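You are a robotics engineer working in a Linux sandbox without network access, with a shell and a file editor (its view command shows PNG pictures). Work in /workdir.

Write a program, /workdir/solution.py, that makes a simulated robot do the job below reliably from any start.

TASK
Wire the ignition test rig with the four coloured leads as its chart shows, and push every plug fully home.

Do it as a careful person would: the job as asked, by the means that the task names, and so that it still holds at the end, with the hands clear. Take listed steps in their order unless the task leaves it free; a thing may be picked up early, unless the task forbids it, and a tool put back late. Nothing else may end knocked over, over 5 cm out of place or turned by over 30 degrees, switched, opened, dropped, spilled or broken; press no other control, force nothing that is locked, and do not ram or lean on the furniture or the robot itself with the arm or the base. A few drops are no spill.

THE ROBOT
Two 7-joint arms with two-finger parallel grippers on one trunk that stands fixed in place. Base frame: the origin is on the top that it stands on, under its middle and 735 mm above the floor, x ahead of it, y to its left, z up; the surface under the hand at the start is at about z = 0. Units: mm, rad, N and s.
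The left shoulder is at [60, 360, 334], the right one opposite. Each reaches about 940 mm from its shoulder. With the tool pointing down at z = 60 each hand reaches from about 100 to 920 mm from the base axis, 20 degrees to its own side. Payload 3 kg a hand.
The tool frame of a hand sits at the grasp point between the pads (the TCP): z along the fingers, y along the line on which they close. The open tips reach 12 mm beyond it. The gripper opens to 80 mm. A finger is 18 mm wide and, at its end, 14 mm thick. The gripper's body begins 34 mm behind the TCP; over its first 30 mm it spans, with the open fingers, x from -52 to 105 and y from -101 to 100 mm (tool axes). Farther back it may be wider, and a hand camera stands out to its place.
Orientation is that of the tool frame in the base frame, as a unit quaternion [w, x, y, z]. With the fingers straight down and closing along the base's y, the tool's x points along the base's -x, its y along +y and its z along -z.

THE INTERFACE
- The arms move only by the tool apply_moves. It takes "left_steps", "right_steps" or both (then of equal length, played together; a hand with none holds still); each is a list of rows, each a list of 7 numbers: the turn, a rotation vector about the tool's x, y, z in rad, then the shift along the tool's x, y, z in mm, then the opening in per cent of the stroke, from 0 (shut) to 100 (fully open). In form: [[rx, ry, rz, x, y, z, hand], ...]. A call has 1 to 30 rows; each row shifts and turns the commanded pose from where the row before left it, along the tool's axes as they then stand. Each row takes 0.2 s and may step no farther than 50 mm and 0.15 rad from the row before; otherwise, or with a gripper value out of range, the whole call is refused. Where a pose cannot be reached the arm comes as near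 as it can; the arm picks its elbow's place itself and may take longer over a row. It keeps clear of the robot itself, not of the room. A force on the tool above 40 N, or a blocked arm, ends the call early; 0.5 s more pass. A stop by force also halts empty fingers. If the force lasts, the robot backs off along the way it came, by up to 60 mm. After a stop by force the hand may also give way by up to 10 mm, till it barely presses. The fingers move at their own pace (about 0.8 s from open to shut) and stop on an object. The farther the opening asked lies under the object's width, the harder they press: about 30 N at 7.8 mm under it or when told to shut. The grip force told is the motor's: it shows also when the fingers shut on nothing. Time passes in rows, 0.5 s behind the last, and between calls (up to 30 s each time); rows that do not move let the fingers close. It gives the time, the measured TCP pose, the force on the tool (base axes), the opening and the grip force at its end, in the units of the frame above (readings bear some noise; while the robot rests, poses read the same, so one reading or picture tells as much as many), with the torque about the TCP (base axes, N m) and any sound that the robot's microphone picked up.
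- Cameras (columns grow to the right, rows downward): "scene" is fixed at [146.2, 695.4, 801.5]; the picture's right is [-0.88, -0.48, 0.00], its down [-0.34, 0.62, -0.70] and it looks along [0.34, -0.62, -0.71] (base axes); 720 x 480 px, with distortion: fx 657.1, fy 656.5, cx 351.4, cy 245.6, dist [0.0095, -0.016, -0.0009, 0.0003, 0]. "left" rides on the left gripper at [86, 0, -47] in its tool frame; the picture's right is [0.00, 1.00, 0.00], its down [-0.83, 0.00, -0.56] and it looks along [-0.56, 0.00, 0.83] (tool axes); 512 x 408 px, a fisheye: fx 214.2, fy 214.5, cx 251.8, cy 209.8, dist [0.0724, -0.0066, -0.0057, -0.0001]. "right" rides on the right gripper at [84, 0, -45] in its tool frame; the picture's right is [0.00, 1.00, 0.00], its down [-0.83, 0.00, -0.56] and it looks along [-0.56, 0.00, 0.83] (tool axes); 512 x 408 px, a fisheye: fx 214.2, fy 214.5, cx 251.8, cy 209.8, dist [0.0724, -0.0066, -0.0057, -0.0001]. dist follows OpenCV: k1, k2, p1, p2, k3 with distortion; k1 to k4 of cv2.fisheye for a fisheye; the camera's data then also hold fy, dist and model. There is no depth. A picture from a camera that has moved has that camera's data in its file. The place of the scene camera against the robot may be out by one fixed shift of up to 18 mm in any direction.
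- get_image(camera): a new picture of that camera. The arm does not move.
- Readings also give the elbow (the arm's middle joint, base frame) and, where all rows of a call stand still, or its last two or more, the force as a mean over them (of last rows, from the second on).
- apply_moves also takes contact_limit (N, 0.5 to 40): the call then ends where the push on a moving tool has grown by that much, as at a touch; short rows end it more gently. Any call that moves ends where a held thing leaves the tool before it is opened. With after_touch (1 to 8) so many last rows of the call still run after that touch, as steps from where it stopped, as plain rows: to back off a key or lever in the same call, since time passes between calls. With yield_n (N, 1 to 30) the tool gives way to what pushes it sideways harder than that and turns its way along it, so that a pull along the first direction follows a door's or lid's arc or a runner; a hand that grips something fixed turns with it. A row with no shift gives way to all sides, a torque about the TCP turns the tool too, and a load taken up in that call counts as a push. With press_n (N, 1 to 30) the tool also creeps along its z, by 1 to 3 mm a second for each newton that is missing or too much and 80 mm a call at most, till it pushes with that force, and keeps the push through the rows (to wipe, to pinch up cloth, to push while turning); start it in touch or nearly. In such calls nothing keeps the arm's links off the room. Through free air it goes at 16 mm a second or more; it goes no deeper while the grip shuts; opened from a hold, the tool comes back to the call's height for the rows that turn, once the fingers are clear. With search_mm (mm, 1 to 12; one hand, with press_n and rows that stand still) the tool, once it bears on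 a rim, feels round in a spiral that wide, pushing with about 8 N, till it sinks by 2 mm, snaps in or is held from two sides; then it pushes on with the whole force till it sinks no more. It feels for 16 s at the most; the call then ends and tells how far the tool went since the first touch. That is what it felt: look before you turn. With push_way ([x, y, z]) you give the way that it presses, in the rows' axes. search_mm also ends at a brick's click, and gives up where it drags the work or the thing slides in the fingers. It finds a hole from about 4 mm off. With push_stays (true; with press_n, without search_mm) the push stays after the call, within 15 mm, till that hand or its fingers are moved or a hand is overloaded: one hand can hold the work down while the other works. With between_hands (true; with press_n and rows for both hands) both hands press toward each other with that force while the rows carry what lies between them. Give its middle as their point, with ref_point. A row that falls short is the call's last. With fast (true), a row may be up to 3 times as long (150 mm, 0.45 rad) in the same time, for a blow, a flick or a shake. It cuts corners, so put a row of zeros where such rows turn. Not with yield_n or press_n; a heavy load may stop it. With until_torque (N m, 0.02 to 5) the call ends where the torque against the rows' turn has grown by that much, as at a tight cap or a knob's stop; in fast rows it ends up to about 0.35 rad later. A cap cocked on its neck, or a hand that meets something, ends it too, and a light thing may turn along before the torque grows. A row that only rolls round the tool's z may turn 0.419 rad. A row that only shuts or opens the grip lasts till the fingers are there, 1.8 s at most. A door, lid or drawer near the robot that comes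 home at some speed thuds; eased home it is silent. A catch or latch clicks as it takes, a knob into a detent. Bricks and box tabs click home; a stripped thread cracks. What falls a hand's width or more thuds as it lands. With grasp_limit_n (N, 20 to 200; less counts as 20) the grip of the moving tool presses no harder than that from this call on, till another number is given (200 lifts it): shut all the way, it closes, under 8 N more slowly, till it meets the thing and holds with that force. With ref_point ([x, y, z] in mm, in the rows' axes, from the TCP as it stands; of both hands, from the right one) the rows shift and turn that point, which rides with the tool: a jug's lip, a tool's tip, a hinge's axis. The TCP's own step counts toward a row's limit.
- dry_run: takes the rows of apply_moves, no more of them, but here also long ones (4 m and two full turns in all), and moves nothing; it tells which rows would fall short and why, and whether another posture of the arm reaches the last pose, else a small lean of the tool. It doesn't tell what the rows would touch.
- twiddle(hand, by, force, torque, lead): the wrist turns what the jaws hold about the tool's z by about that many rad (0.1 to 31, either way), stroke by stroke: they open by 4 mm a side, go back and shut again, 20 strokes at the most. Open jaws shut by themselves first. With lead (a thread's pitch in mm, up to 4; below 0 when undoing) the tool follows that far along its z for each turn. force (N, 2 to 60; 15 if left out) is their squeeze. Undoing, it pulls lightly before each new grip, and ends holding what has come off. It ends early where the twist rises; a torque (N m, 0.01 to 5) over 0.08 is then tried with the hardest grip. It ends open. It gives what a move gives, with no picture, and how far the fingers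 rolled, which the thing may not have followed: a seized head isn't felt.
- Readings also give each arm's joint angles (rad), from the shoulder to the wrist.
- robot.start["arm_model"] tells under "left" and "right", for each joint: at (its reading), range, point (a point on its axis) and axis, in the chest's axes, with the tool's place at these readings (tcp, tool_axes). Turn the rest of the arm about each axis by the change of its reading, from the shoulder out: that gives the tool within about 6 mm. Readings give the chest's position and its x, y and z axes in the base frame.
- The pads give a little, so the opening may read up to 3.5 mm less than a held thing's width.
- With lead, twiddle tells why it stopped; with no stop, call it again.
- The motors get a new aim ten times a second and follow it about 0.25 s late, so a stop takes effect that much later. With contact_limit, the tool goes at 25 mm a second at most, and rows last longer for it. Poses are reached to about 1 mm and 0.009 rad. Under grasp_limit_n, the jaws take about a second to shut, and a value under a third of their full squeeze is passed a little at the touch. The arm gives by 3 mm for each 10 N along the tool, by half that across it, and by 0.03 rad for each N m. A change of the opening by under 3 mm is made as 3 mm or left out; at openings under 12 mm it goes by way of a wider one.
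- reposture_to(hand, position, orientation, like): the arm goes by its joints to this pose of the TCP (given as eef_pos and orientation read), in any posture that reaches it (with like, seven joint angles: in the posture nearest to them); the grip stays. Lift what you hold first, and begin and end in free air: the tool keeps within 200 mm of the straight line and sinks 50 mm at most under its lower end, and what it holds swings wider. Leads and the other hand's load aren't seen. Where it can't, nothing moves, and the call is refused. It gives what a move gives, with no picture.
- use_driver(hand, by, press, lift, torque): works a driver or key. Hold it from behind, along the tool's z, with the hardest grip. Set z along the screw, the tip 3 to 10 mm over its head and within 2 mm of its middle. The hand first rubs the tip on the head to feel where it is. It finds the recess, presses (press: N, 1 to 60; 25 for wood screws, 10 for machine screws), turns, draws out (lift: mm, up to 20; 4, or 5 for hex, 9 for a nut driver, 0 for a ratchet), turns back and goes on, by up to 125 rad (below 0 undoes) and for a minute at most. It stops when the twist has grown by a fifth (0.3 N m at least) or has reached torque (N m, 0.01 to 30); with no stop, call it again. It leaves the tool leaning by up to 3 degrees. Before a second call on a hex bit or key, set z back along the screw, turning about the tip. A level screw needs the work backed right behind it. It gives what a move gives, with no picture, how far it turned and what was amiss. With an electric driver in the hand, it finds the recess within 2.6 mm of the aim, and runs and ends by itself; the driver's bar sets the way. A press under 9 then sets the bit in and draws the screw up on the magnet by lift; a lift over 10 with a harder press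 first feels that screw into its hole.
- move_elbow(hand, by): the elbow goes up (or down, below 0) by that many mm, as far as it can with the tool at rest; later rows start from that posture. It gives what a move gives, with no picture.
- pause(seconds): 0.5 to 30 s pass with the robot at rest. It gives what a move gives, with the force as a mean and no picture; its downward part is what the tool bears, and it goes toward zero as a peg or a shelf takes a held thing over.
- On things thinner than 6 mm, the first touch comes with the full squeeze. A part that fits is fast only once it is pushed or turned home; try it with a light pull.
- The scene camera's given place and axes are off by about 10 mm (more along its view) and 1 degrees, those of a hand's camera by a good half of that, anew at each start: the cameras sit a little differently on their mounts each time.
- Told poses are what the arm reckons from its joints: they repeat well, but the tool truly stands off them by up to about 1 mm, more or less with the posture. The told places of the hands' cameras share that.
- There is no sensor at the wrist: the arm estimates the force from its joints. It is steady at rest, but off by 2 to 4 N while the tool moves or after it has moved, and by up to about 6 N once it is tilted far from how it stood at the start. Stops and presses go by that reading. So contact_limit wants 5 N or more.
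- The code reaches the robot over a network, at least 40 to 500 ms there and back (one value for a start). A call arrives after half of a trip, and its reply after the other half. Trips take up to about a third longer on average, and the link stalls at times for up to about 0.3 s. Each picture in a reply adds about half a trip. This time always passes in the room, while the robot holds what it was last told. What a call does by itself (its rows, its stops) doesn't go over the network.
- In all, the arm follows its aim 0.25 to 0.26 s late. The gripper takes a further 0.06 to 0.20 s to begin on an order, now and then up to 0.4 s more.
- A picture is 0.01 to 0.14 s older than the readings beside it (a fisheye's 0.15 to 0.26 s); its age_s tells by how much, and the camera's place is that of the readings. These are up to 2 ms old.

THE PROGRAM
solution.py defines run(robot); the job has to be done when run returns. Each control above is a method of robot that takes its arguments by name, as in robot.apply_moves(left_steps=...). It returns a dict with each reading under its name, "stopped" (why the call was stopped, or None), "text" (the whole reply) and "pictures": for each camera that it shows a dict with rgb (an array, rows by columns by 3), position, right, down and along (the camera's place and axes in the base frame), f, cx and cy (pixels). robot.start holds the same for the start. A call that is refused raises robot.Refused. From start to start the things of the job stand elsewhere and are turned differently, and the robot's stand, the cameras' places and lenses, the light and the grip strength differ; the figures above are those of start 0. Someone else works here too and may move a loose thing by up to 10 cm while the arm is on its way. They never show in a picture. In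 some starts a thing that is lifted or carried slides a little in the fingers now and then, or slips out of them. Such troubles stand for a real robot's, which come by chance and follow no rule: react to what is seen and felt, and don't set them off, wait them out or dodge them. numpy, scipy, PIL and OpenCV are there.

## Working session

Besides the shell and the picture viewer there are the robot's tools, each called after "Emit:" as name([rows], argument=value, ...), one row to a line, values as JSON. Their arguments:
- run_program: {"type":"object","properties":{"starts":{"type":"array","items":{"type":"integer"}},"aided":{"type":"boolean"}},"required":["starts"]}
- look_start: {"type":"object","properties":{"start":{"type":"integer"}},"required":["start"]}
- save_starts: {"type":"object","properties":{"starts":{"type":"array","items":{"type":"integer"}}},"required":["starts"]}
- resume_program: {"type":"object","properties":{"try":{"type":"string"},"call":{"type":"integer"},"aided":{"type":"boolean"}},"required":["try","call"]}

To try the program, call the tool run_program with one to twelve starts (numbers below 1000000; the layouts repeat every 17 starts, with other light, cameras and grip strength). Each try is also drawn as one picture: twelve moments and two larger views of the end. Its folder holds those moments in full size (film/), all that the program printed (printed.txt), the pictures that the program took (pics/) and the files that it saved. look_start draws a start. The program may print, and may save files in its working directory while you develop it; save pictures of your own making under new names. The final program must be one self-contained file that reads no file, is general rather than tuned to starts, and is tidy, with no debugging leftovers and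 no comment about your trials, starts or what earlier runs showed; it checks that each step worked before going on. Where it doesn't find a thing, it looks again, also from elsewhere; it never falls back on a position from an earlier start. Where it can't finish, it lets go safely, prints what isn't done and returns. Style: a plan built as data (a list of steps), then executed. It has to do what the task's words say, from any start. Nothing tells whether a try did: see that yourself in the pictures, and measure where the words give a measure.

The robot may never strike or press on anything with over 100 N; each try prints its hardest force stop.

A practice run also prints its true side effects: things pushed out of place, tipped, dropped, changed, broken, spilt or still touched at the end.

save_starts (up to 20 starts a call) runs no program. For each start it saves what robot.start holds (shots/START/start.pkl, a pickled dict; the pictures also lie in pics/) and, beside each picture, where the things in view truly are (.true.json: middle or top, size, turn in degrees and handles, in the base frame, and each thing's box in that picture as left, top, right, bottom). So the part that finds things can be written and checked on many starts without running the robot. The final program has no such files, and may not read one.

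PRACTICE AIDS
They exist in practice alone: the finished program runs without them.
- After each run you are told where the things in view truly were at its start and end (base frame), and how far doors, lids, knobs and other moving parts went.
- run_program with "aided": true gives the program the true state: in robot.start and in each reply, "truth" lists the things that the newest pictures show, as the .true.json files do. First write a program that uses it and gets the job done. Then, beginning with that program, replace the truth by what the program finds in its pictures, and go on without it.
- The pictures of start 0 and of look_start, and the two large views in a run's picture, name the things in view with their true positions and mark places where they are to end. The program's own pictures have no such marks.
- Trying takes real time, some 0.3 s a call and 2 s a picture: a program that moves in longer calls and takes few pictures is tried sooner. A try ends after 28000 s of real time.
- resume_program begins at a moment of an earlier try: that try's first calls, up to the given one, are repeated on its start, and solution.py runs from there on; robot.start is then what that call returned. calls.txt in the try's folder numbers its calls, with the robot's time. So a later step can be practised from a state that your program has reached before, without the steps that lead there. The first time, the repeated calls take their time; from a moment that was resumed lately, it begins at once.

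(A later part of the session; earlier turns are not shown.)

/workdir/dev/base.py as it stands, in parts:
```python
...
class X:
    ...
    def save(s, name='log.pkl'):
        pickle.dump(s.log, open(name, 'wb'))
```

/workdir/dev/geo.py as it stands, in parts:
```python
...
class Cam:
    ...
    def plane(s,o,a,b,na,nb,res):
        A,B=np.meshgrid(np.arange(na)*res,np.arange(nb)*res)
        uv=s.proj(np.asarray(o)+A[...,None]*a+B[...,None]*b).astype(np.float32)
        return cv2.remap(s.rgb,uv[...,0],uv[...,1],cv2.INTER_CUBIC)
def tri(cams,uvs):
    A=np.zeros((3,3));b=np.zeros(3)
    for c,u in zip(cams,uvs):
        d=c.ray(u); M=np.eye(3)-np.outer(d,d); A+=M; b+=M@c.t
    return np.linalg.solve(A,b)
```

Emit:
run_program(starts=[1,2,3,4,5,6,8,11,12,14,15,27], aided=true)

```text
start 1: the program ran to its end; ended at 44 s after 32 calls; force stops 0; side effects: none; picture: runs/004_start1/film.png
truly, at the start (base frame, mm): yellow patch lead middle [252.0, 209.0, 3.0]; yellow plug middle [337.0, 265.0, 6.0], turned -77.0 degrees; yellow plug middle [353.0, 195.0, 6.0], turned -77.0 degrees; red patch lead middle [251.0, 89.0, 3.0]; red plug middle [347.0, 123.0, 6.0], turned -91.0 degrees; red plug middle [345.0, 51.0, 6.0], turned -91.0 degrees; blue patch lead middle [231.0, -51.0, 3.0]; blue plug middle [317.0, 2.0, 6.0], turned -79.0 degrees; blue plug middle [331.0, -68.0, 6.0], turned -79.0 degrees; green patch lead middle [255.0, -166.0, 3.0]; green plug middle [351.0, -132.0, 6.0], turned -91.0 degrees; green plug middle [350.0, -204.0, 6.0], turned -91.0 degrees
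truly, at the end (base frame, mm): yellow patch lead middle [252.0, 209.0, 3.0]; yellow plug middle [337.0, 265.0, 6.0], turned -77.0 degrees; yellow plug middle [353.0, 195.0, 6.0], turned -77.0 degrees; red patch lead middle [251.0, 89.0, 3.0]; red plug middle [347.0, 123.0, 6.0], turned -91.0 degrees; red plug middle [345.0, 51.0, 6.0], turned -91.0 degrees; blue patch lead middle [231.0, -51.0, 3.0]; blue plug middle [317.0, 2.0, 6.0], turned -79.0 degrees; blue plug middle [331.0, -68.0, 6.0], turned -79.0 degrees; green patch lead middle [255.0, -166.0, 3.0]; green plug middle [351.0, -132.0, 6.0], turned -91.0 degrees; green plug middle [350.0, -204.0, 6.0], turned -91.0 degrees
go right [ 360. -380.  250.] err [ 13.5 182.6 -72. ] rot [ 0.002  0.    -0.012] F [1.5, 0.4, -0.4] w 79.9 g 0.1 t 44.2 stop stopped in row 6 (right hand): the arm was blocked (forearm on something outside); the commanded pose is now the measured one M [-0.02, 0.28, 0.04]

start 2: the program ran to its end; ended at 44 s after 32 calls; force stops 0; side effects: none; picture: runs/004_start2/film.png
truly, at the start (base frame, mm): yellow patch lead middle [242.0, 297.0, 3.0]; yellow plug middle [341.0, 278.0, 6.0], turned -121.0 degrees; yellow plug middle [304.0, 216.0, 6.0], turned -121.0 degrees; red patch lead middle [253.0, 167.0, 3.0]; red plug middle [353.0, 151.0, 6.0], turned -120.0 degrees; red plug middle [318.0, 88.0, 6.0], turned -120.0 degrees; blue patch lead middle [268.0, -105.0, 3.0]; blue plug middle [367.0, -84.0, 6.0], turned -99.0 degrees; blue plug middle [356.0, -155.0, 6.0], turned -98.0 degrees; green patch lead middle [232.0, -143.0, 4.0]; green plug middle [331.0, -119.0, 6.0], turned -96.0 degrees; green plug middle [322.0, -191.0, 6.0], turned -97.0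 degrees
truly, at the end (base frame, mm): yellow patch lead middle [242.0, 297.0, 3.0]; yellow plug middle [341.0, 278.0, 6.0], turned -121.0 degrees; yellow plug middle [304.0, 216.0, 6.0], turned -121.0 degrees; red patch lead middle [253.0, 167.0, 3.0]; red plug middle [353.0, 151.0, 6.0], turned -120.0 degrees; red plug middle [318.0, 88.0, 6.0], turned -120.0 degrees; blue patch lead middle [268.0, -105.0, 3.0]; blue plug middle [367.0, -84.0, 6.0], turned -99.0 degrees; blue plug middle [356.0, -155.0, 6.0], turned -98.0 degrees; green patch lead middle [232.0, -143.0, 4.0]; green plug middle [331.0, -119.0, 6.0], turned -96.0 degrees; green plug middle [322.0, -191.0, 6.0], turned -97.0 degrees
go right [ 360. -380.  250.] err [ 12.9 181.9 -72.1] rot [ 0.006  0.    -0.016] F [-1.1, -2.8, 0.5] w 79.9 g 0.1 t 43.7 stop stopped in row 6 (right hand): the arm was blocked (forearm on something outside); the commanded pose is now the measured one M [0.24, 0.1, 0.03]

start 3: the program ran to its end; ended at 42 s after 32 calls; force stops 0; side effects: none; picture: runs/004_start3/film.png
truly, at the start (base frame, mm): yellow patch lead middle [270.0, 149.0, 4.0]; yellow plug middle [332.0, 229.0, 6.0], turned -59.0 degrees; yellow plug middle [369.0, 168.0, 6.0], turned -59.0 degrees; red patch lead middle [257.0, 100.0, 3.0]; red plug middle [358.0, 84.0, 6.0], turned -118.0 degrees; red plug middle [322.0, 22.0, 6.0], turned -120.0 degrees; blue patch lead middle [278.0, -58.0, 3.0]; blue plug middle [374.0, -27.0, 6.0], turned -93.0 degrees; blue plug middle [370.0, -99.0, 6.0], turned -93.0 degrees; green patch lead middle [250.0, -276.0, 3.0]; green plug middle [335.0, -221.0, 6.0], turned -78.0 degrees; green plug middle [350.0, -291.0, 6.0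], turned -78.0 degrees
truly, at the end (base frame, mm): yellow patch lead middle [270.0, 149.0, 4.0]; yellow plug middle [332.0, 229.0, 6.0], turned -59.0 degrees; yellow plug middle [369.0, 168.0, 6.0], turned -59.0 degrees; red patch lead middle [257.0, 100.0, 3.0]; red plug middle [358.0, 84.0, 6.0], turned -118.0 degrees; red plug middle [322.0, 22.0, 6.0], turned -120.0 degrees; blue patch lead middle [278.0, -58.0, 3.0]; blue plug middle [374.0, -27.0, 6.0], turned -93.0 degrees; blue plug middle [370.0, -99.0, 6.0], turned -93.0 degrees; green patch lead middle [250.0, -276.0, 3.0]; green plug middle [335.0, -221.0, 6.0], turned -78.0 degrees; green plug middle [350.0, -291.0, 6.0], turned -78.0 degrees
go right [ 360. -380.  250.] err [  8.7 132.4 -54.4] rot [ 0.    -0.004 -0.014] F [0.2, 0.5, 0.9] w 80.1 g 0.1 t 42.1 stop stopped in row 7 (right hand): the arm was blocked (forearm on something outside); the commanded pose is now the measured one M [0.23, 0.06, -0.09]

start 4: the program ran to its end; ended at 47 s after 32 calls; force stops 0; side effects: none; picture: runs/004_start4/film.png
truly, at the start (base frame, mm): yellow patch lead middle [270.0, 283.0, 3.0]; yellow plug middle [369.0, 263.0, 6.0], turned -122.0 degrees; yellow plug middle [330.0, 202.0, 6.0], turned -122.0 degrees; red patch lead middle [228.0, 110.0, 3.0]; red plug middle [325.0, 143.0, 6.0], turned -92.0 degrees; red plug middle [322.0, 71.0, 6.0], turned -92.0 degrees; blue patch lead middle [233.0, -66.0, 3.0]; blue plug middle [315.0, -5.0, 6.0], turned -74.0 degrees; blue plug middle [333.0, -75.0, 6.0], turned -73.0 degrees; green plug middle [320.0, -136.0, 6.0], turned -102.0 degrees; green plug middle [307.0, -205.0, 6.0], turned -103.0 degrees
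truly, at the end (base frame, mm): yellow patch lead middle [270.0, 283.0, 3.0]; yellow plug middle [369.0, 263.0, 6.0], turned -122.0 degrees; yellow plug middle [330.0, 202.0, 6.0], turned -122.0 degrees; red patch lead middle [228.0, 110.0, 3.0]; red plug middle [325.0, 143.0, 6.0], turned -92.0 degrees; red plug middle [322.0, 71.0, 6.0], turned -92.0 degrees; blue patch lead middle [233.0, -66.0, 3.0]; blue plug middle [315.0, -5.0, 6.0], turned -74.0 degrees; blue plug middle [333.0, -75.0, 6.0], turned -73.0 degrees; green patch lead middle [221.0, -148.0, 4.0]; green plug middle [320.0, -136.0, 6.0], turned -102.0 degrees; green plug middle [307.0, -205.0, 6.0], turned -103.0 degrees
go right [ 360. -380.  250.] err [ 12.9 180.8 -72.3] rot [ 0.006 -0.006 -0.012] F [-0.9, -0.2, 0.4] w 79.9 g 0.1 t 46.8 stop stopped in row 6 (right hand): the arm was blocked (forearm on something outside); the commanded pose is now the measured one M [-0.21, 0.0, -0.15]

start 5: the program ran to its end; ended at 47 s after 32 calls; force stops 0; side effects: none; picture: runs/004_start5/film.png
truly, at the start (base frame, mm): yellow patch lead middle [208.0, 182.0, 3.0]; yellow plug middle [307.0, 204.0, 6.0], turned -98.0 degrees; yellow plug middle [296.0, 133.0, 6.0], turned -98.0 degrees; red patch lead middle [243.0, 21.0, 4.0]; red plug middle [327.0, 83.0, 6.0], turned -72.0 degrees; red plug middle [344.0, 7.0, 6.0], turned -80.0 degrees; blue patch lead middle [253.0, -67.0, 3.0]; blue plug middle [349.0, -42.0, 6.0], turned -96.0 degrees; blue plug middle [345.0, -113.0, 6.0], turned -96.0 degrees; green patch lead middle [257.0, -199.0, 3.0]; green plug middle [356.0, -178.0, 6.0], turned -99.0 degrees; green plug middle [345.0, -249.0, 6.0], turned -99.0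 degrees
truly, at the end (base frame, mm): yellow patch lead middle [208.0, 182.0, 3.0]; yellow plug middle [307.0, 204.0, 6.0], turned -98.0 degrees; yellow plug middle [296.0, 133.0, 6.0], turned -98.0 degrees; red patch lead middle [243.0, 21.0, 4.0]; red plug middle [327.0, 83.0, 6.0], turned -72.0 degrees; red plug middle [344.0, 7.0, 6.0], turned -80.0 degrees; blue patch lead middle [253.0, -67.0, 3.0]; blue plug middle [349.0, -42.0, 6.0], turned -96.0 degrees; blue plug middle [345.0, -113.0, 6.0], turned -96.0 degrees; green patch lead middle [257.0, -199.0, 3.0]; green plug middle [356.0, -178.0, 6.0], turned -99.0 degrees; green plug middle [345.0, -249.0, 6.0], turned -99.0 degrees
go right [ 360. -380.  250.] err [  9.2 132.6 -53.4] rot [ 0.    -0.002 -0.01 ] F [-0.6, -0.1, -0.4] w 80.1 g 0.0 t 47.1 stop stopped in row 7 (right hand): the arm was blocked (forearm on something outside); the commanded pose is now the measured one M [-0.04, 0.06, 0.15]

start 6: the program ran to its end; ended at 53 s after 32 calls; force stops 0; side effects: none; picture: runs/004_start6/film.png
truly, at the start (base frame, mm): yellow patch lead middle [203.0, 219.0, 3.0]; yellow plug middle [297.0, 258.0, 6.0], turned -88.0 degrees; yellow plug middle [299.0, 186.0, 6.0], turned -88.0 degrees; red patch lead middle [180.0, 124.0, 3.0]; red plug middle [281.0, 138.0, 6.0], turned -103.0 degrees; red plug middle [264.0, 68.0, 6.0], turned -103.0 degrees; blue patch lead middle [205.0, -88.0, 3.0]; blue plug middle [271.0, -11.0, 6.0], turned -61.0 degrees; blue plug middle [306.0, -75.0, 6.0], turned -61.0 degrees; green patch lead middle [200.0, -202.0, 3.0]; green plug middle [284.0, -144.0, 6.0], turned -76.0 degrees; green plug middle [301.0, -214.0, 6.0], turned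 -76.0 degrees
truly, at the end (base frame, mm): yellow patch lead middle [203.0, 219.0, 3.0]; yellow plug middle [297.0, 258.0, 6.0], turned -88.0 degrees; yellow plug middle [299.0, 186.0, 6.0], turned -88.0 degrees; red patch lead middle [180.0, 124.0, 3.0]; red plug middle [281.0, 138.0, 6.0], turned -103.0 degrees; red plug middle [264.0, 68.0, 6.0], turned -103.0 degrees; blue patch lead middle [205.0, -88.0, 3.0]; blue plug middle [271.0, -11.0, 6.0], turned -61.0 degrees; blue plug middle [306.0, -75.0, 6.0], turned -61.0 degrees; green patch lead middle [200.0, -202.0, 3.0]; green plug middle [284.0, -144.0, 6.0], turned -76.0 degrees; green plug middle [301.0, -214.0, 6.0], turned -76.0 degrees
go right [ 360. -380.  250.] err [ 16.4 238.  -91.6] rot [ 0.002 -0.008 -0.016] F [-1.9, -0.3, -2.1] w 79.9 g 0.0 t 53.1 stop stopped in row 4 (right hand): the arm was blocked (forearm on something outside); the commanded pose is now the measured one M [0.43, -0.45, 0.15]

start 8: the program ran to its end; ended at 49 s after 32 calls; force stops 1, the hardest at 40 N; side effects: none; picture: runs/004_start8/film.png
truly, at the start (base frame, mm): yellow patch lead middle [263.0, 305.0, 3.0]; yellow plug middle [361.0, 278.0, 6.0], turned -126.0 degrees; yellow plug middle [319.0, 220.0, 6.0], turned -126.0 degrees; red patch lead middle [276.0, 105.0, 3.0]; red plug middle [371.0, 143.0, 6.0], turned -89.0 degrees; red plug middle [371.0, 71.0, 6.0], turned -89.0 degrees; blue patch lead middle [239.0, -70.0, 3.0]; blue plug middle [312.0, 1.0, 6.0], turned -66.0 degrees; blue plug middle [340.0, -66.0, 6.0], turned -66.0 degrees; green patch lead middle [258.0, -133.0, 4.0]; green plug middle [359.0, -130.0, 6.0], turned -108.0 degrees; green plug middle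 [336.0, -198.0, 6.0], turned -109.0 degrees
truly, at the end (base frame, mm): yellow patch lead middle [263.0, 305.0, 3.0]; yellow plug middle [361.0, 278.0, 6.0], turned -126.0 degrees; yellow plug middle [319.0, 220.0, 6.0], turned -126.0 degrees; red patch lead middle [276.0, 105.0, 3.0]; red plug middle [371.0, 143.0, 6.0], turned -89.0 degrees; red plug middle [371.0, 71.0, 6.0], turned -89.0 degrees; blue patch lead middle [239.0, -70.0, 3.0]; blue plug middle [312.0, 1.0, 6.0], turned -66.0 degrees; blue plug middle [340.0, -66.0, 6.0], turned -66.0 degrees; green patch lead middle [258.0, -133.0, 4.0]; green plug middle [359.0, -130.0, 6.0], turned -108.0 degrees; green plug middle [336.0, -198.0, 6.0], turned -109.0 degrees
go right [ 360. -380.  250.] err [ 13.6 183.2 -71.7] rot [-0.004  0.    -0.006] F [-0.5, 0.4, -1.1] w 79.9 g 0.0 t 48.8 stop stopped in row 6 (right hand): the force on the tool passed its limit at 40 N (the readings are from after the stop); the commanded pose is now the measured one M [0.06, -0.05, 0.0]

start 11: the program ran to its end; ended at 58 s after 32 calls; force stops 0; side effects: none; picture: runs/004_start11/film.png
truly, at the start (base frame, mm): yellow patch lead middle [220.0, 166.0, 3.0]; yellow plug middle [318.0, 195.0, 6.0], turned -94.0 degrees; yellow plug middle [312.0, 124.0, 6.0], turned -94.0 degrees; red patch lead middle [269.0, 44.0, 3.0]; red plug middle [367.0, 70.0, 6.0], turned -96.0 degrees; red plug middle [359.0, -2.0, 6.0], turned -96.0 degrees; blue patch lead middle [270.0, -113.0, 4.0]; blue plug middle [371.0, -113.0, 6.0], turned -110.0 degrees; blue plug middle [346.0, -180.0, 6.0], turned -110.0 degrees; green patch lead middle [198.0, -138.0, 3.0]; green plug middle [300.0, -136.0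, 6.0], turned -110.0 degrees; green plug middle [276.0, -204.0, 6.0], turned -110.0 degrees
truly, at the end (base frame, mm): yellow patch lead middle [220.0, 166.0, 3.0]; yellow plug middle [318.0, 195.0, 6.0], turned -94.0 degrees; yellow plug middle [312.0, 124.0, 6.0], turned -94.0 degrees; red patch lead middle [269.0, 44.0, 3.0]; red plug middle [367.0, 70.0, 6.0], turned -96.0 degrees; red plug middle [359.0, -2.0, 6.0], turned -96.0 degrees; blue patch lead middle [270.0, -113.0, 4.0]; blue plug middle [371.0, -113.0, 6.0], turned -110.0 degrees; blue plug middle [346.0, -180.0, 6.0], turned -110.0 degrees; green patch lead middle [198.0, -138.0, 3.0]; green plug middle [300.0, -136.0, 6.0], turned -110.0 degrees; green plug middle [276.0, -204.0, 6.0], turned -110.0 degrees
go right [ 360. -380.  250.] err [  2.3  38.5 -17.2] rot [-0.008 -0.004 -0.004] F [0.6, 0.0, 0.9] w 80.1 g 0.1 t 57.4 stop stopped in row 9 (right hand): the arm was blocked; the commanded pose is now the measured one M [0.05, 0.02, 0.09]

start 12: the program ran to its end; ended at 53 s after 32 calls; force stops 0; side effects: pressed on wallx+ with the arm or base; picture: runs/004_start12/film.png
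truly, at the start (base frame, mm): yellow patch lead middle [270.0, 177.0, 3.0]; yellow plug middle [370.0, 160.0, 6.0], turned -120.0 degrees; yellow plug middle [334.0, 98.0, 6.0], turned -120.0 degrees; red patch lead middle [261.0, -36.0, 3.0]; red plug middle [333.0, 36.0, 6.0], turned -66.0 degrees; red plug middle [362.0, -30.0, 6.0], turned -66.0 degrees; blue patch lead middle [259.0, -154.0, 3.0]; blue plug middle [344.0, -100.0, 6.0], turned -80.0 degrees; blue plug middle [360.0, -170.0, 6.0], turned -76.0 degrees; green patch lead middle [235.0, -239.0, 4.0]; green plug middle [335.0, -223.0, 6.0], turned -98.0 degrees; green plug middle [321.0, -292.0, 6.0], turned -102.0 degrees
truly, at the end (base frame, mm): yellow patch lead middle [270.0, 177.0, 3.0]; yellow plug middle [370.0, 160.0, 6.0], turned -120.0 degrees; yellow plug middle [334.0, 98.0, 6.0], turned -120.0 degrees; red patch lead middle [261.0, -36.0, 3.0]; red plug middle [333.0, 36.0, 6.0], turned -66.0 degrees; red plug middle [362.0, -30.0, 6.0], turned -66.0 degrees; blue patch lead middle [259.0, -154.0, 3.0]; blue plug middle [344.0, -100.0, 6.0], turned -80.0 degrees; blue plug middle [360.0, -170.0, 6.0], turned -76.0 degrees; green patch lead middle [235.0, -239.0, 4.0]; green plug middle [335.0, -223.0, 6.0], turned -98.0 degrees; green plug middle [321.0, -292.0, 6.0], turned -102.0 degrees
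go right [ 360. -380.  250.] err [ -3.1  17.2 -10.5] rot [ 0.002  0.002 -0.008] F [1.9, -0.5, -0.7] w 80.0 g 0.1 t 52.4 stop stopped in row 9 (right hand): the arm was blocked; the commanded pose is now the measured one M [0.16, -0.06, -0.13]

start 14: the program ran to its end; ended at 42 s after 32 calls; force stops 0; side effects: none; picture: runs/004_start14/film.png
truly, at the start (base frame, mm): yellow patch lead middle [214.0, 277.0, 3.0]; yellow plug middle [313.0, 255.0, 6.0], turned -123.0 degrees; yellow plug middle [273.0, 195.0, 6.0], turned -123.0 degrees; red patch lead middle [214.0, 128.0, 3.0]; red plug middle [315.0, 137.0, 6.0], turned -106.0 degrees; red plug middle [296.0, 68.0, 6.0], turned -106.0 degrees; blue patch lead middle [214.0, 4.0, 3.0]; blue plug middle [315.0, 7.0, 6.0], turned -109.0 degrees; blue plug middle [292.0, -61.0, 6.0], turned -109.0 degrees; green patch lead middle [215.0, -220.0, 3.0]; green plug middle [311.0, -186.0, 6.0], turned -91.0 degrees; green plug middle [310.0, -258.0, 6.0], turned -91.0 degrees
truly, at the end (base frame, mm): yellow patch lead middle [214.0, 277.0, 3.0]; yellow plug middle [313.0, 255.0, 6.0], turned -123.0 degrees; yellow plug middle [273.0, 195.0, 6.0], turned -123.0 degrees; red patch lead middle [214.0, 128.0, 3.0]; red plug middle [315.0, 137.0, 6.0], turned -106.0 degrees; red plug middle [296.0, 68.0, 6.0], turned -106.0 degrees; blue patch lead middle [214.0, 4.0, 3.0]; blue plug middle [315.0, 7.0, 6.0], turned -109.0 degrees; blue plug middle [292.0, -61.0, 6.0], turned -109.0 degrees; green patch lead middle [215.0, -220.0, 3.0]; green plug middle [311.0, -186.0, 6.0], turned -91.0 degrees; green plug middle [310.0, -258.0, 6.0], turned -91.0 degrees
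go right [ 360. -380.  250.] err [  8.6 132.9 -54.3] rot [ 0.004  0.    -0.01 ] F [0.8, -0.7, -0.9] w 80.1 g 0.0 t 42.3 stop stopped in row 7 (right hand): the arm was blocked (forearm on something outside); the commanded pose is now the measured one M [0.17, 0.05, 0.12]

start 15: the program ran to its end; ended at 47 s after 32 calls; force stops 0; side effects: none; picture: runs/004_start15/film.png
truly, at the start (base frame, mm): yellow patch lead middle [242.0, 243.0, 3.0]; yellow plug middle [342.0, 260.0, 6.0], turned -101.0 degrees; yellow plug middle [328.0, 189.0, 6.0], turned -101.0 degrees; red patch lead middle [256.0, 86.0, 3.0]; red plug middle [351.0, 142.0, 6.0], turned -75.0 degrees; red plug middle [347.0, 70.0, 6.0], turned -77.0 degrees; blue patch lead middle [266.0, 8.0, 3.0]; blue plug middle [357.0, -18.0, 6.0], turned -124.0 degrees; blue plug middle [335.0, -66.0, 6.0], turned -120.0 degrees; green patch lead middle [244.0, -238.0, 3.0]; green plug middle [295.0, -150.0, 6.0], turned -51.0 degrees; green plug middle [340.0, -206.0, 6.0], turned -51.0 degrees
truly, at the end (base frame, mm): yellow patch lead middle [242.0, 243.0, 3.0]; yellow plug middle [342.0, 260.0, 6.0], turned -101.0 degrees; yellow plug middle [328.0, 189.0, 6.0], turned -101.0 degrees; red patch lead middle [256.0, 86.0, 3.0]; red plug middle [351.0, 142.0, 6.0], turned -75.0 degrees; red plug middle [347.0, 70.0, 6.0], turned -77.0 degrees; blue patch lead middle [266.0, 8.0, 3.0]; blue plug middle [357.0, -18.0, 6.0], turned -124.0 degrees; blue plug middle [335.0, -66.0, 6.0], turned -120.0 degrees; green patch lead middle [244.0, -238.0, 3.0]; green plug middle [295.0, -150.0, 6.0], turned -51.0 degrees; green plug middle [340.0, -206.0, 6.0], turned -51.0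 degrees
go right [ 360. -380.  250.] err [ 16.8 234.4 -89.6] rot [ 0.004 -0.006 -0.02 ] F [-1.0, -0.6, -1.3] w 80.0 g 0.0 t 46.5 stop stopped in row 4 (right hand): the arm was blocked (forearm on something outside); the commanded pose is now the measured one M [0.0, -0.16, 0.1]

start 27: the program ran to its end; ended at 41 s after 32 calls; force stops 0; side effects: none; picture: runs/004_start27/film.png
truly, at the start (base frame, mm): yellow patch lead middle [246.0, 294.0, 3.0]; yellow plug middle [348.0, 294.0, 6.0], turned -111.0 degrees; yellow plug middle [322.0, 227.0, 6.0], turned -111.0 degrees; red patch lead middle [230.0, 172.0, 3.0]; red plug middle [332.0, 167.0, 6.0], turned -113.0 degrees; red plug middle [303.0, 101.0, 6.0], turned -113.0 degrees; blue patch lead middle [263.0, -11.0, 3.0]; blue plug middle [367.0, 3.0, 6.0], turned -94.0 degrees; blue plug middle [346.0, -48.0, 6.0], turned -93.0 degrees; green patch lead middle [244.0, -125.0, 3.0]; green plug middle [346.0, -129.0, 6.0], turned -111.0 degrees; green plug middle [319.0, -193.0, 6.0], turned -112.0 degrees
truly, at the end (base frame, mm): yellow patch lead middle [246.0, 294.0, 3.0]; yellow plug middle [348.0, 294.0, 6.0], turned -111.0 degrees; yellow plug middle [322.0, 227.0, 6.0], turned -111.0 degrees; red patch lead middle [230.0, 172.0, 3.0]; red plug middle [332.0, 167.0, 6.0], turned -113.0 degrees; red plug middle [303.0, 101.0, 6.0], turned -113.0 degrees; blue patch lead middle [263.0, -11.0, 3.0]; blue plug middle [367.0, 3.0, 6.0], turned -94.0 degrees; blue plug middle [346.0, -48.0, 6.0], turned -93.0 degrees; green patch lead middle [244.0, -125.0, 3.0]; green plug middle [346.0, -129.0, 6.0], turned -111.0 degrees; green plug middle [319.0, -193.0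, 6.0], turned -112.0 degrees
go right [ 360. -380.  250.] err [ 13.6 186.3 -74. ] rot [ 0.004 -0.002 -0.008] F [-1.0, 0.6, 0.5] w 80.0 g 0.1 t 40.8 stop stopped in row 5 (right hand): the arm was blocked (forearm on something outside); the commanded pose is now the measured one M [0.21, -0.17, -0.06]
```

```bash
ls /workdir/runs
```

```text
002_start0
003_start0
004_start1
004_start11
004_start12
004_start14
004_start15
004_start2
004_start27
004_start3
004_start4
004_start5
004_start6
004_start8
```

```bash
cd /workdir; python3 -c "
import pickle,numpy as np
for r in ['004_start1','004_start12']:
  L=pickle.load(open(f'runs/{r}/log.pkl','rb'))
  for l in L:
    h=l['cam']; r=l['read']; print(h,l['tag'],r[h+'_eef_pos'],r[h+'_elbow'],r[h+'_joint angles'])
"; ls runs/004_start12/film
```

```text
left survey [359.7, 39.5, 229.5] [57.1, 318.8, 658.0] [0.319, -0.194, 0.504, 2.555, 0.136, 0.761, 0.719]
left chart [370.4, 40.2, 249.7] [-62.0, 272.0, 624.0] [-0.131, -0.559, 1.049, 2.796, -0.52, 0.208, 1.443]
left cal [399.5, 130.4, 109.8] [85.0, 204.9, 619.9] [-1.192, -0.384, 1.782, 2.831, -0.684, -0.176, 1.367]
left cal [389.7, 169.8, 95.1] [128.9, 282.0, 644.0] [-1.543, -0.11, 2.107, 2.808, -0.164, 0.239, 1.424]
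left cal [389.8, 90.3, 94.4] [136.0, 252.9, 633.0] [-1.911, -0.169, 2.686, 2.71, 0.412, 0.148, -0.318]
left cal [385.2, 129.8, 75.4] [126.0, 229.2, 625.8] [-1.641, -0.248, 2.381, 2.693, 0.562, 0.312, 0.215]
left plugs [384.9, 130.3, 129.5] [132.7, 331.9, 651.0] [-1.347, 0.058, 1.937, 2.733, -0.127, 0.433, 0.705]
right survey [359.2, -39.7, 230.3] [60.0, -323.8, 659.0] [0.421, -0.19, 0.405, 2.557, 0.108, 0.761, 0.74]
right chart [369.3, -40.1, 250.2] [-41.8, -288.9, 636.1] [-0.049, -0.489, 0.935, 2.772, -0.742, 0.264, 1.607]
right cal [399.8, -69.6, 110.2] [98.1, -211.1, 622.0] [-1.309, -0.332, 1.99, 2.679, -0.857, -0.01, 1.606]
right cal [389.6, -29.5, 95.2] [147.1, -237.1, 624.0] [-2.046, -0.227, 2.876, 2.592, 0.208, 0.194, -0.059]
right cal [389.4, -110.0, 95.3] [87.9, -211.0, 623.1] [-1.26, -0.307, 2.068, 2.683, 0.424, 0.326, 1.122]
right cal [384.1, -69.8, 75.1] [127.1, -211.1, 617.0] [-1.696, -0.297, 2.52, 2.581, 0.518, 0.361, 0.351]
right plugs [384.5, -69.8, 130.6] [118.0, -272.1, 643.1] [-1.506, -0.099, 2.264, 2.613, 0.18, 0.471, 0.595]
left survey [359.9, 39.6, 229.4] [59.9, 322.1, 657.9] [0.377, -0.188, 0.447, 2.555, 0.117, 0.763, 0.731]
left chart [370.1, 39.5, 249.9] [-48.8, 281.9, 632.0] [-0.087, -0.513, 0.984, 2.779, -0.656, 0.244, 1.545]
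left cal [400.2, 129.8, 109.2] [87.8, 203.8, 619.0] [-1.215, -0.394, 1.773, 2.8, -0.866, -0.171, 1.529]
left cal [389.9, 169.6, 94.8] [132.2, 284.9, 643.8] [-1.62, -0.103, 2.173, 2.805, -0.204, 0.241, 1.454]
left cal [390.3, 90.3, 95.2] [137.0, 254.8, 632.9] [-1.93, -0.166, 2.698, 2.71, 0.384, 0.15, -0.295]
left cal [385.7, 130.1, 75.1] [127.0, 229.0, 626.1] [-1.655, -0.248, 2.393, 2.693, 0.562, 0.309, 0.211]
left plugs [385.0, 129.7, 129.9] [131.7, 332.0, 651.1] [-1.367, 0.056, 1.958, 2.733, -0.134, 0.431, 0.71]
right survey [359.5, -39.6, 230.2] [52.9, -317.1, 658.2] [0.272, -0.202, 0.553, 2.555, 0.154, 0.766, 0.705]
right chart [370.0, -39.8, 250.6] [-68.9, -268.0, 619.9] [-0.14, -0.579, 1.079, 2.801, -0.419, 0.209, 1.37]
right cal [400.0, -69.5, 110.1] [81.1, -198.0, 616.8] [-1.215, -0.372, 1.974, 2.73, -0.443, -0.051, 1.285]
right cal [390.1, -29.5, 95.4] [146.0, -236.2, 624.0] [-2.03, -0.23, 2.864, 2.59, 0.232, 0.197, -0.077]
right cal [389.6, -109.6, 95.6] [88.9, -211.1, 622.9] [-1.262, -0.305, 2.07, 2.683, 0.421, 0.323, 1.122]
right cal [384.7, -69.7, 75.2] [127.0, -209.9, 615.9] [-1.695, -0.298, 2.517, 2.58, 0.51, 0.36, 0.363]
right plugs [384.7, -69.8, 130.2] [118.0, -271.0, 643.0] [-1.501, -0.105, 2.258, 2.613, 0.178, 0.469, 0.604]
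00_0s.png
01_7s.png
02_13s.png
03_13s.png
04_19s.png
05_24s.png
06_30s.png
07_36s.png
08_42s.png
09_42s.png
10_48s.png
11_53s.png
```

View /workdir/runs/004_start12/film.png

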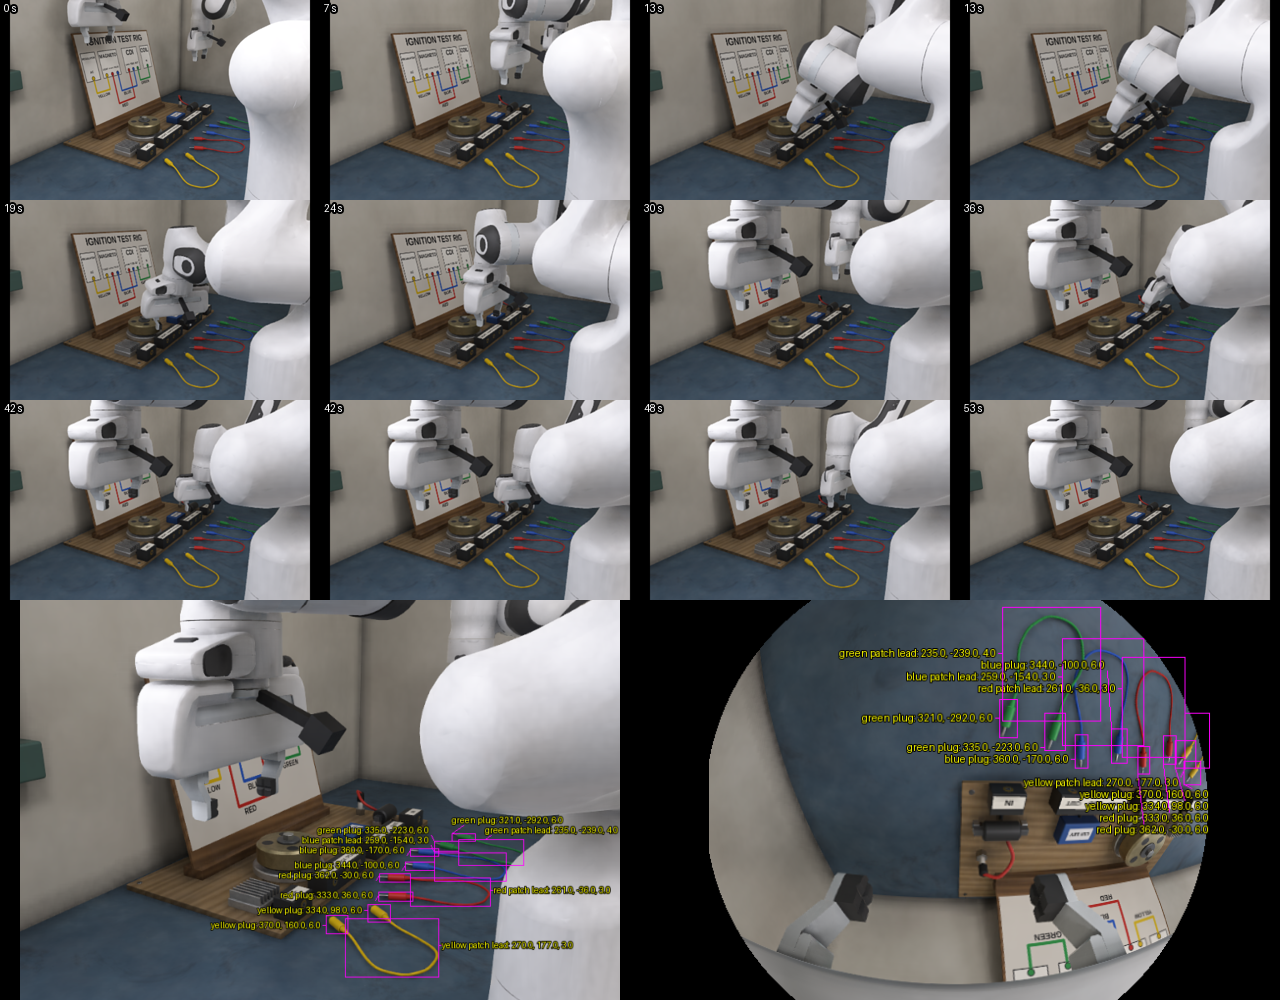

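```bash
cd /workdir; python3 -c "
import pickle,numpy as np,glob
from PIL import Image
W=Image.new('RGB',(400*4,320*6))
for k,s in enumerate([1,2,3,4,5,6,8,11,12,14,15,27]):
  L=pickle.load(open(f'runs/004_start{s}/log.pkl','rb'))
  i=[1,12] if k%2 else [7,5]
  for j in range(2):
    l=L[i[j]]; W.paste(Image.fromarray(l['pictures'][l['cam']]['rgb'][::-1,::-1]).crop((56,0,456,320)),(400*(2*(k%2)+j),320*(k//2)))
W.save('pics/m.png')
"
```

```text
(no output)
```

View /workdir/pics/m.png

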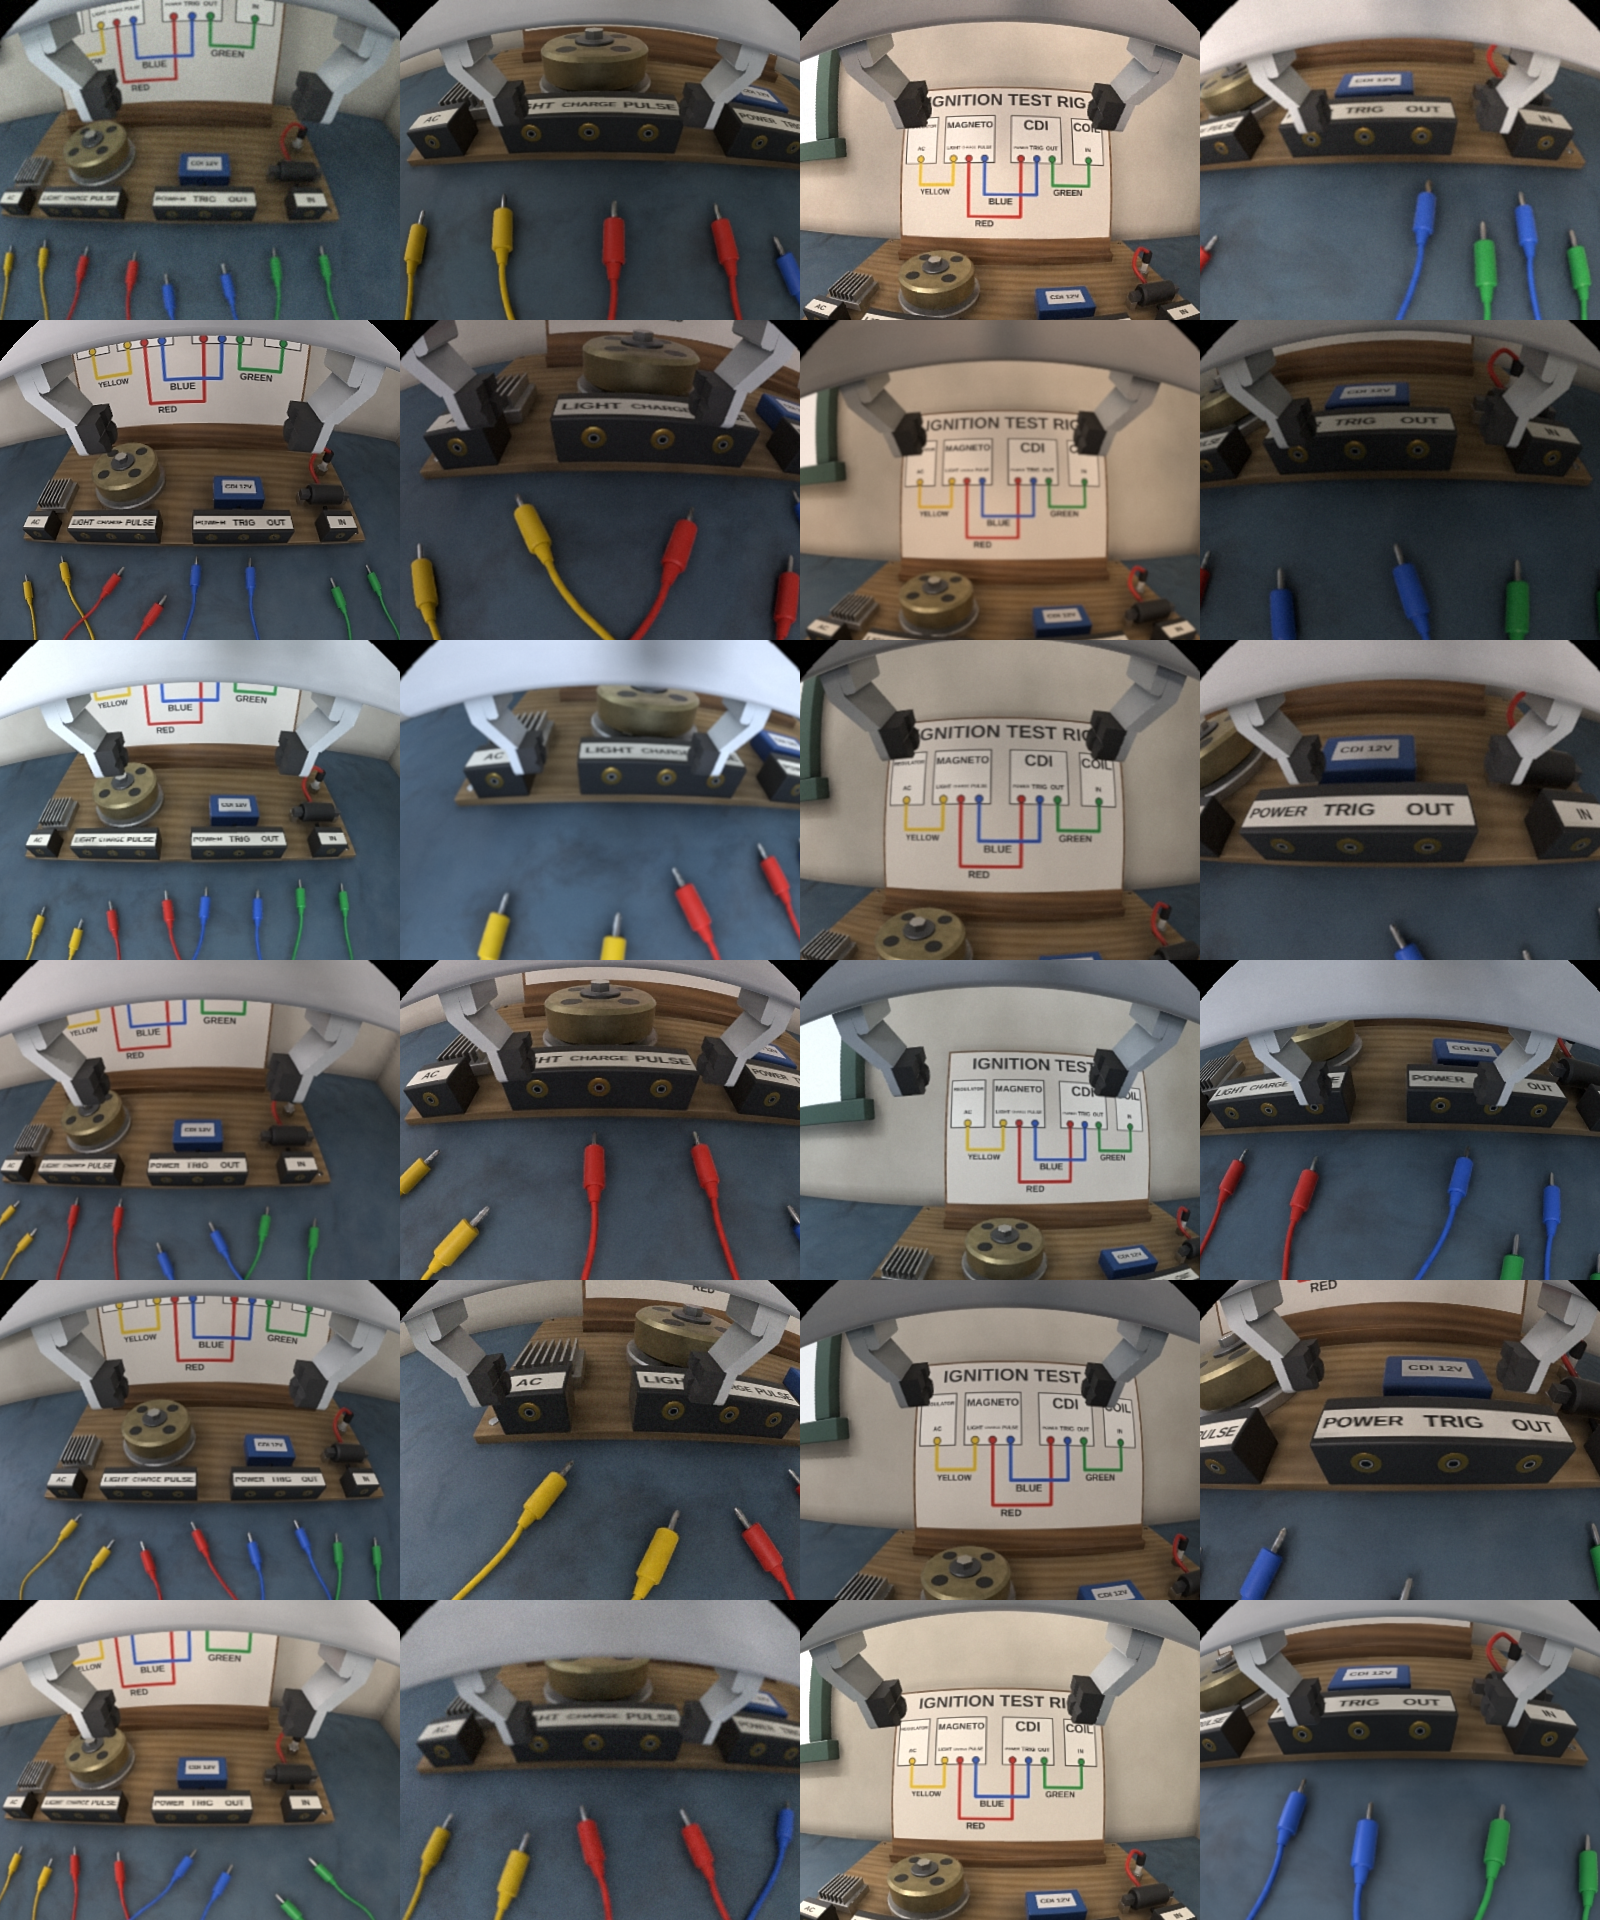

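```bash
cd /workdir; cat > dev/t2.py <<'EOF'
import sys; sys.path.insert(0,'dev')
from geo import *
from PIL import Image
np.set_printoptions(precision=1,suppress=True,linewidth=150)
L=pickle.load(open('runs/002_start0/log.pkl','rb'))
corr,S=pickle.load(open('dev/s0.pkl','rb'))
C=[Cam(l['pictures']['left'],corr) for l in L if l['cam']=='left']
f=lambda x,y:(511-x,407-y)
for n,a,b in [('ac',None,None)]: pass
print('dots')
for n,us in dict(light=[(0,235,27),(1,177,30),(2,192,103)],charge=[(0,253,27),(1,195,29),(2,206,102)],power=[(0,314,30),(1,255,28),(2,255,101)],IN=[(1,336,34),(2,321,104)],ac=[(0,195,30),(1,143,38)]).items():
    print(n,tri([C[u[0]] for u in us],[f(*u[1:]) for u in us]))
ims=[]
for z in (44,46):
  for i in [0,2,14,20]:
    im=C[i].plane([460,45.4+280,z],np.array([0,-1,0]),np.array([-1,0,0]),1680,180,1/3)
    im[::30,::6]=(255,0,0); im[::6,::30]=(255,0,0); im[:,840]=(0,255,0)
    ims.append(im)
im=C[0].plane([460,45.4+280,12],np.array([0,-1,0]),np.array([-1,0,0]),1680,240,1/3);im[::30,::6]=(255,0,0); im[::6,::30]=(255,0,0);ims.append(im)
Image.fromarray(np.vstack(ims)).save('pics/m.png')
EOF
python3 dev/t2.py
```

```text
dots
light [685.6 141.8 204.8]
charge [688.8 112.  203.5]
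power [684.6  11.  203.2]
IN [ 698.6 -129.   200.7]
ac [681.4 207.4 204.6]
```

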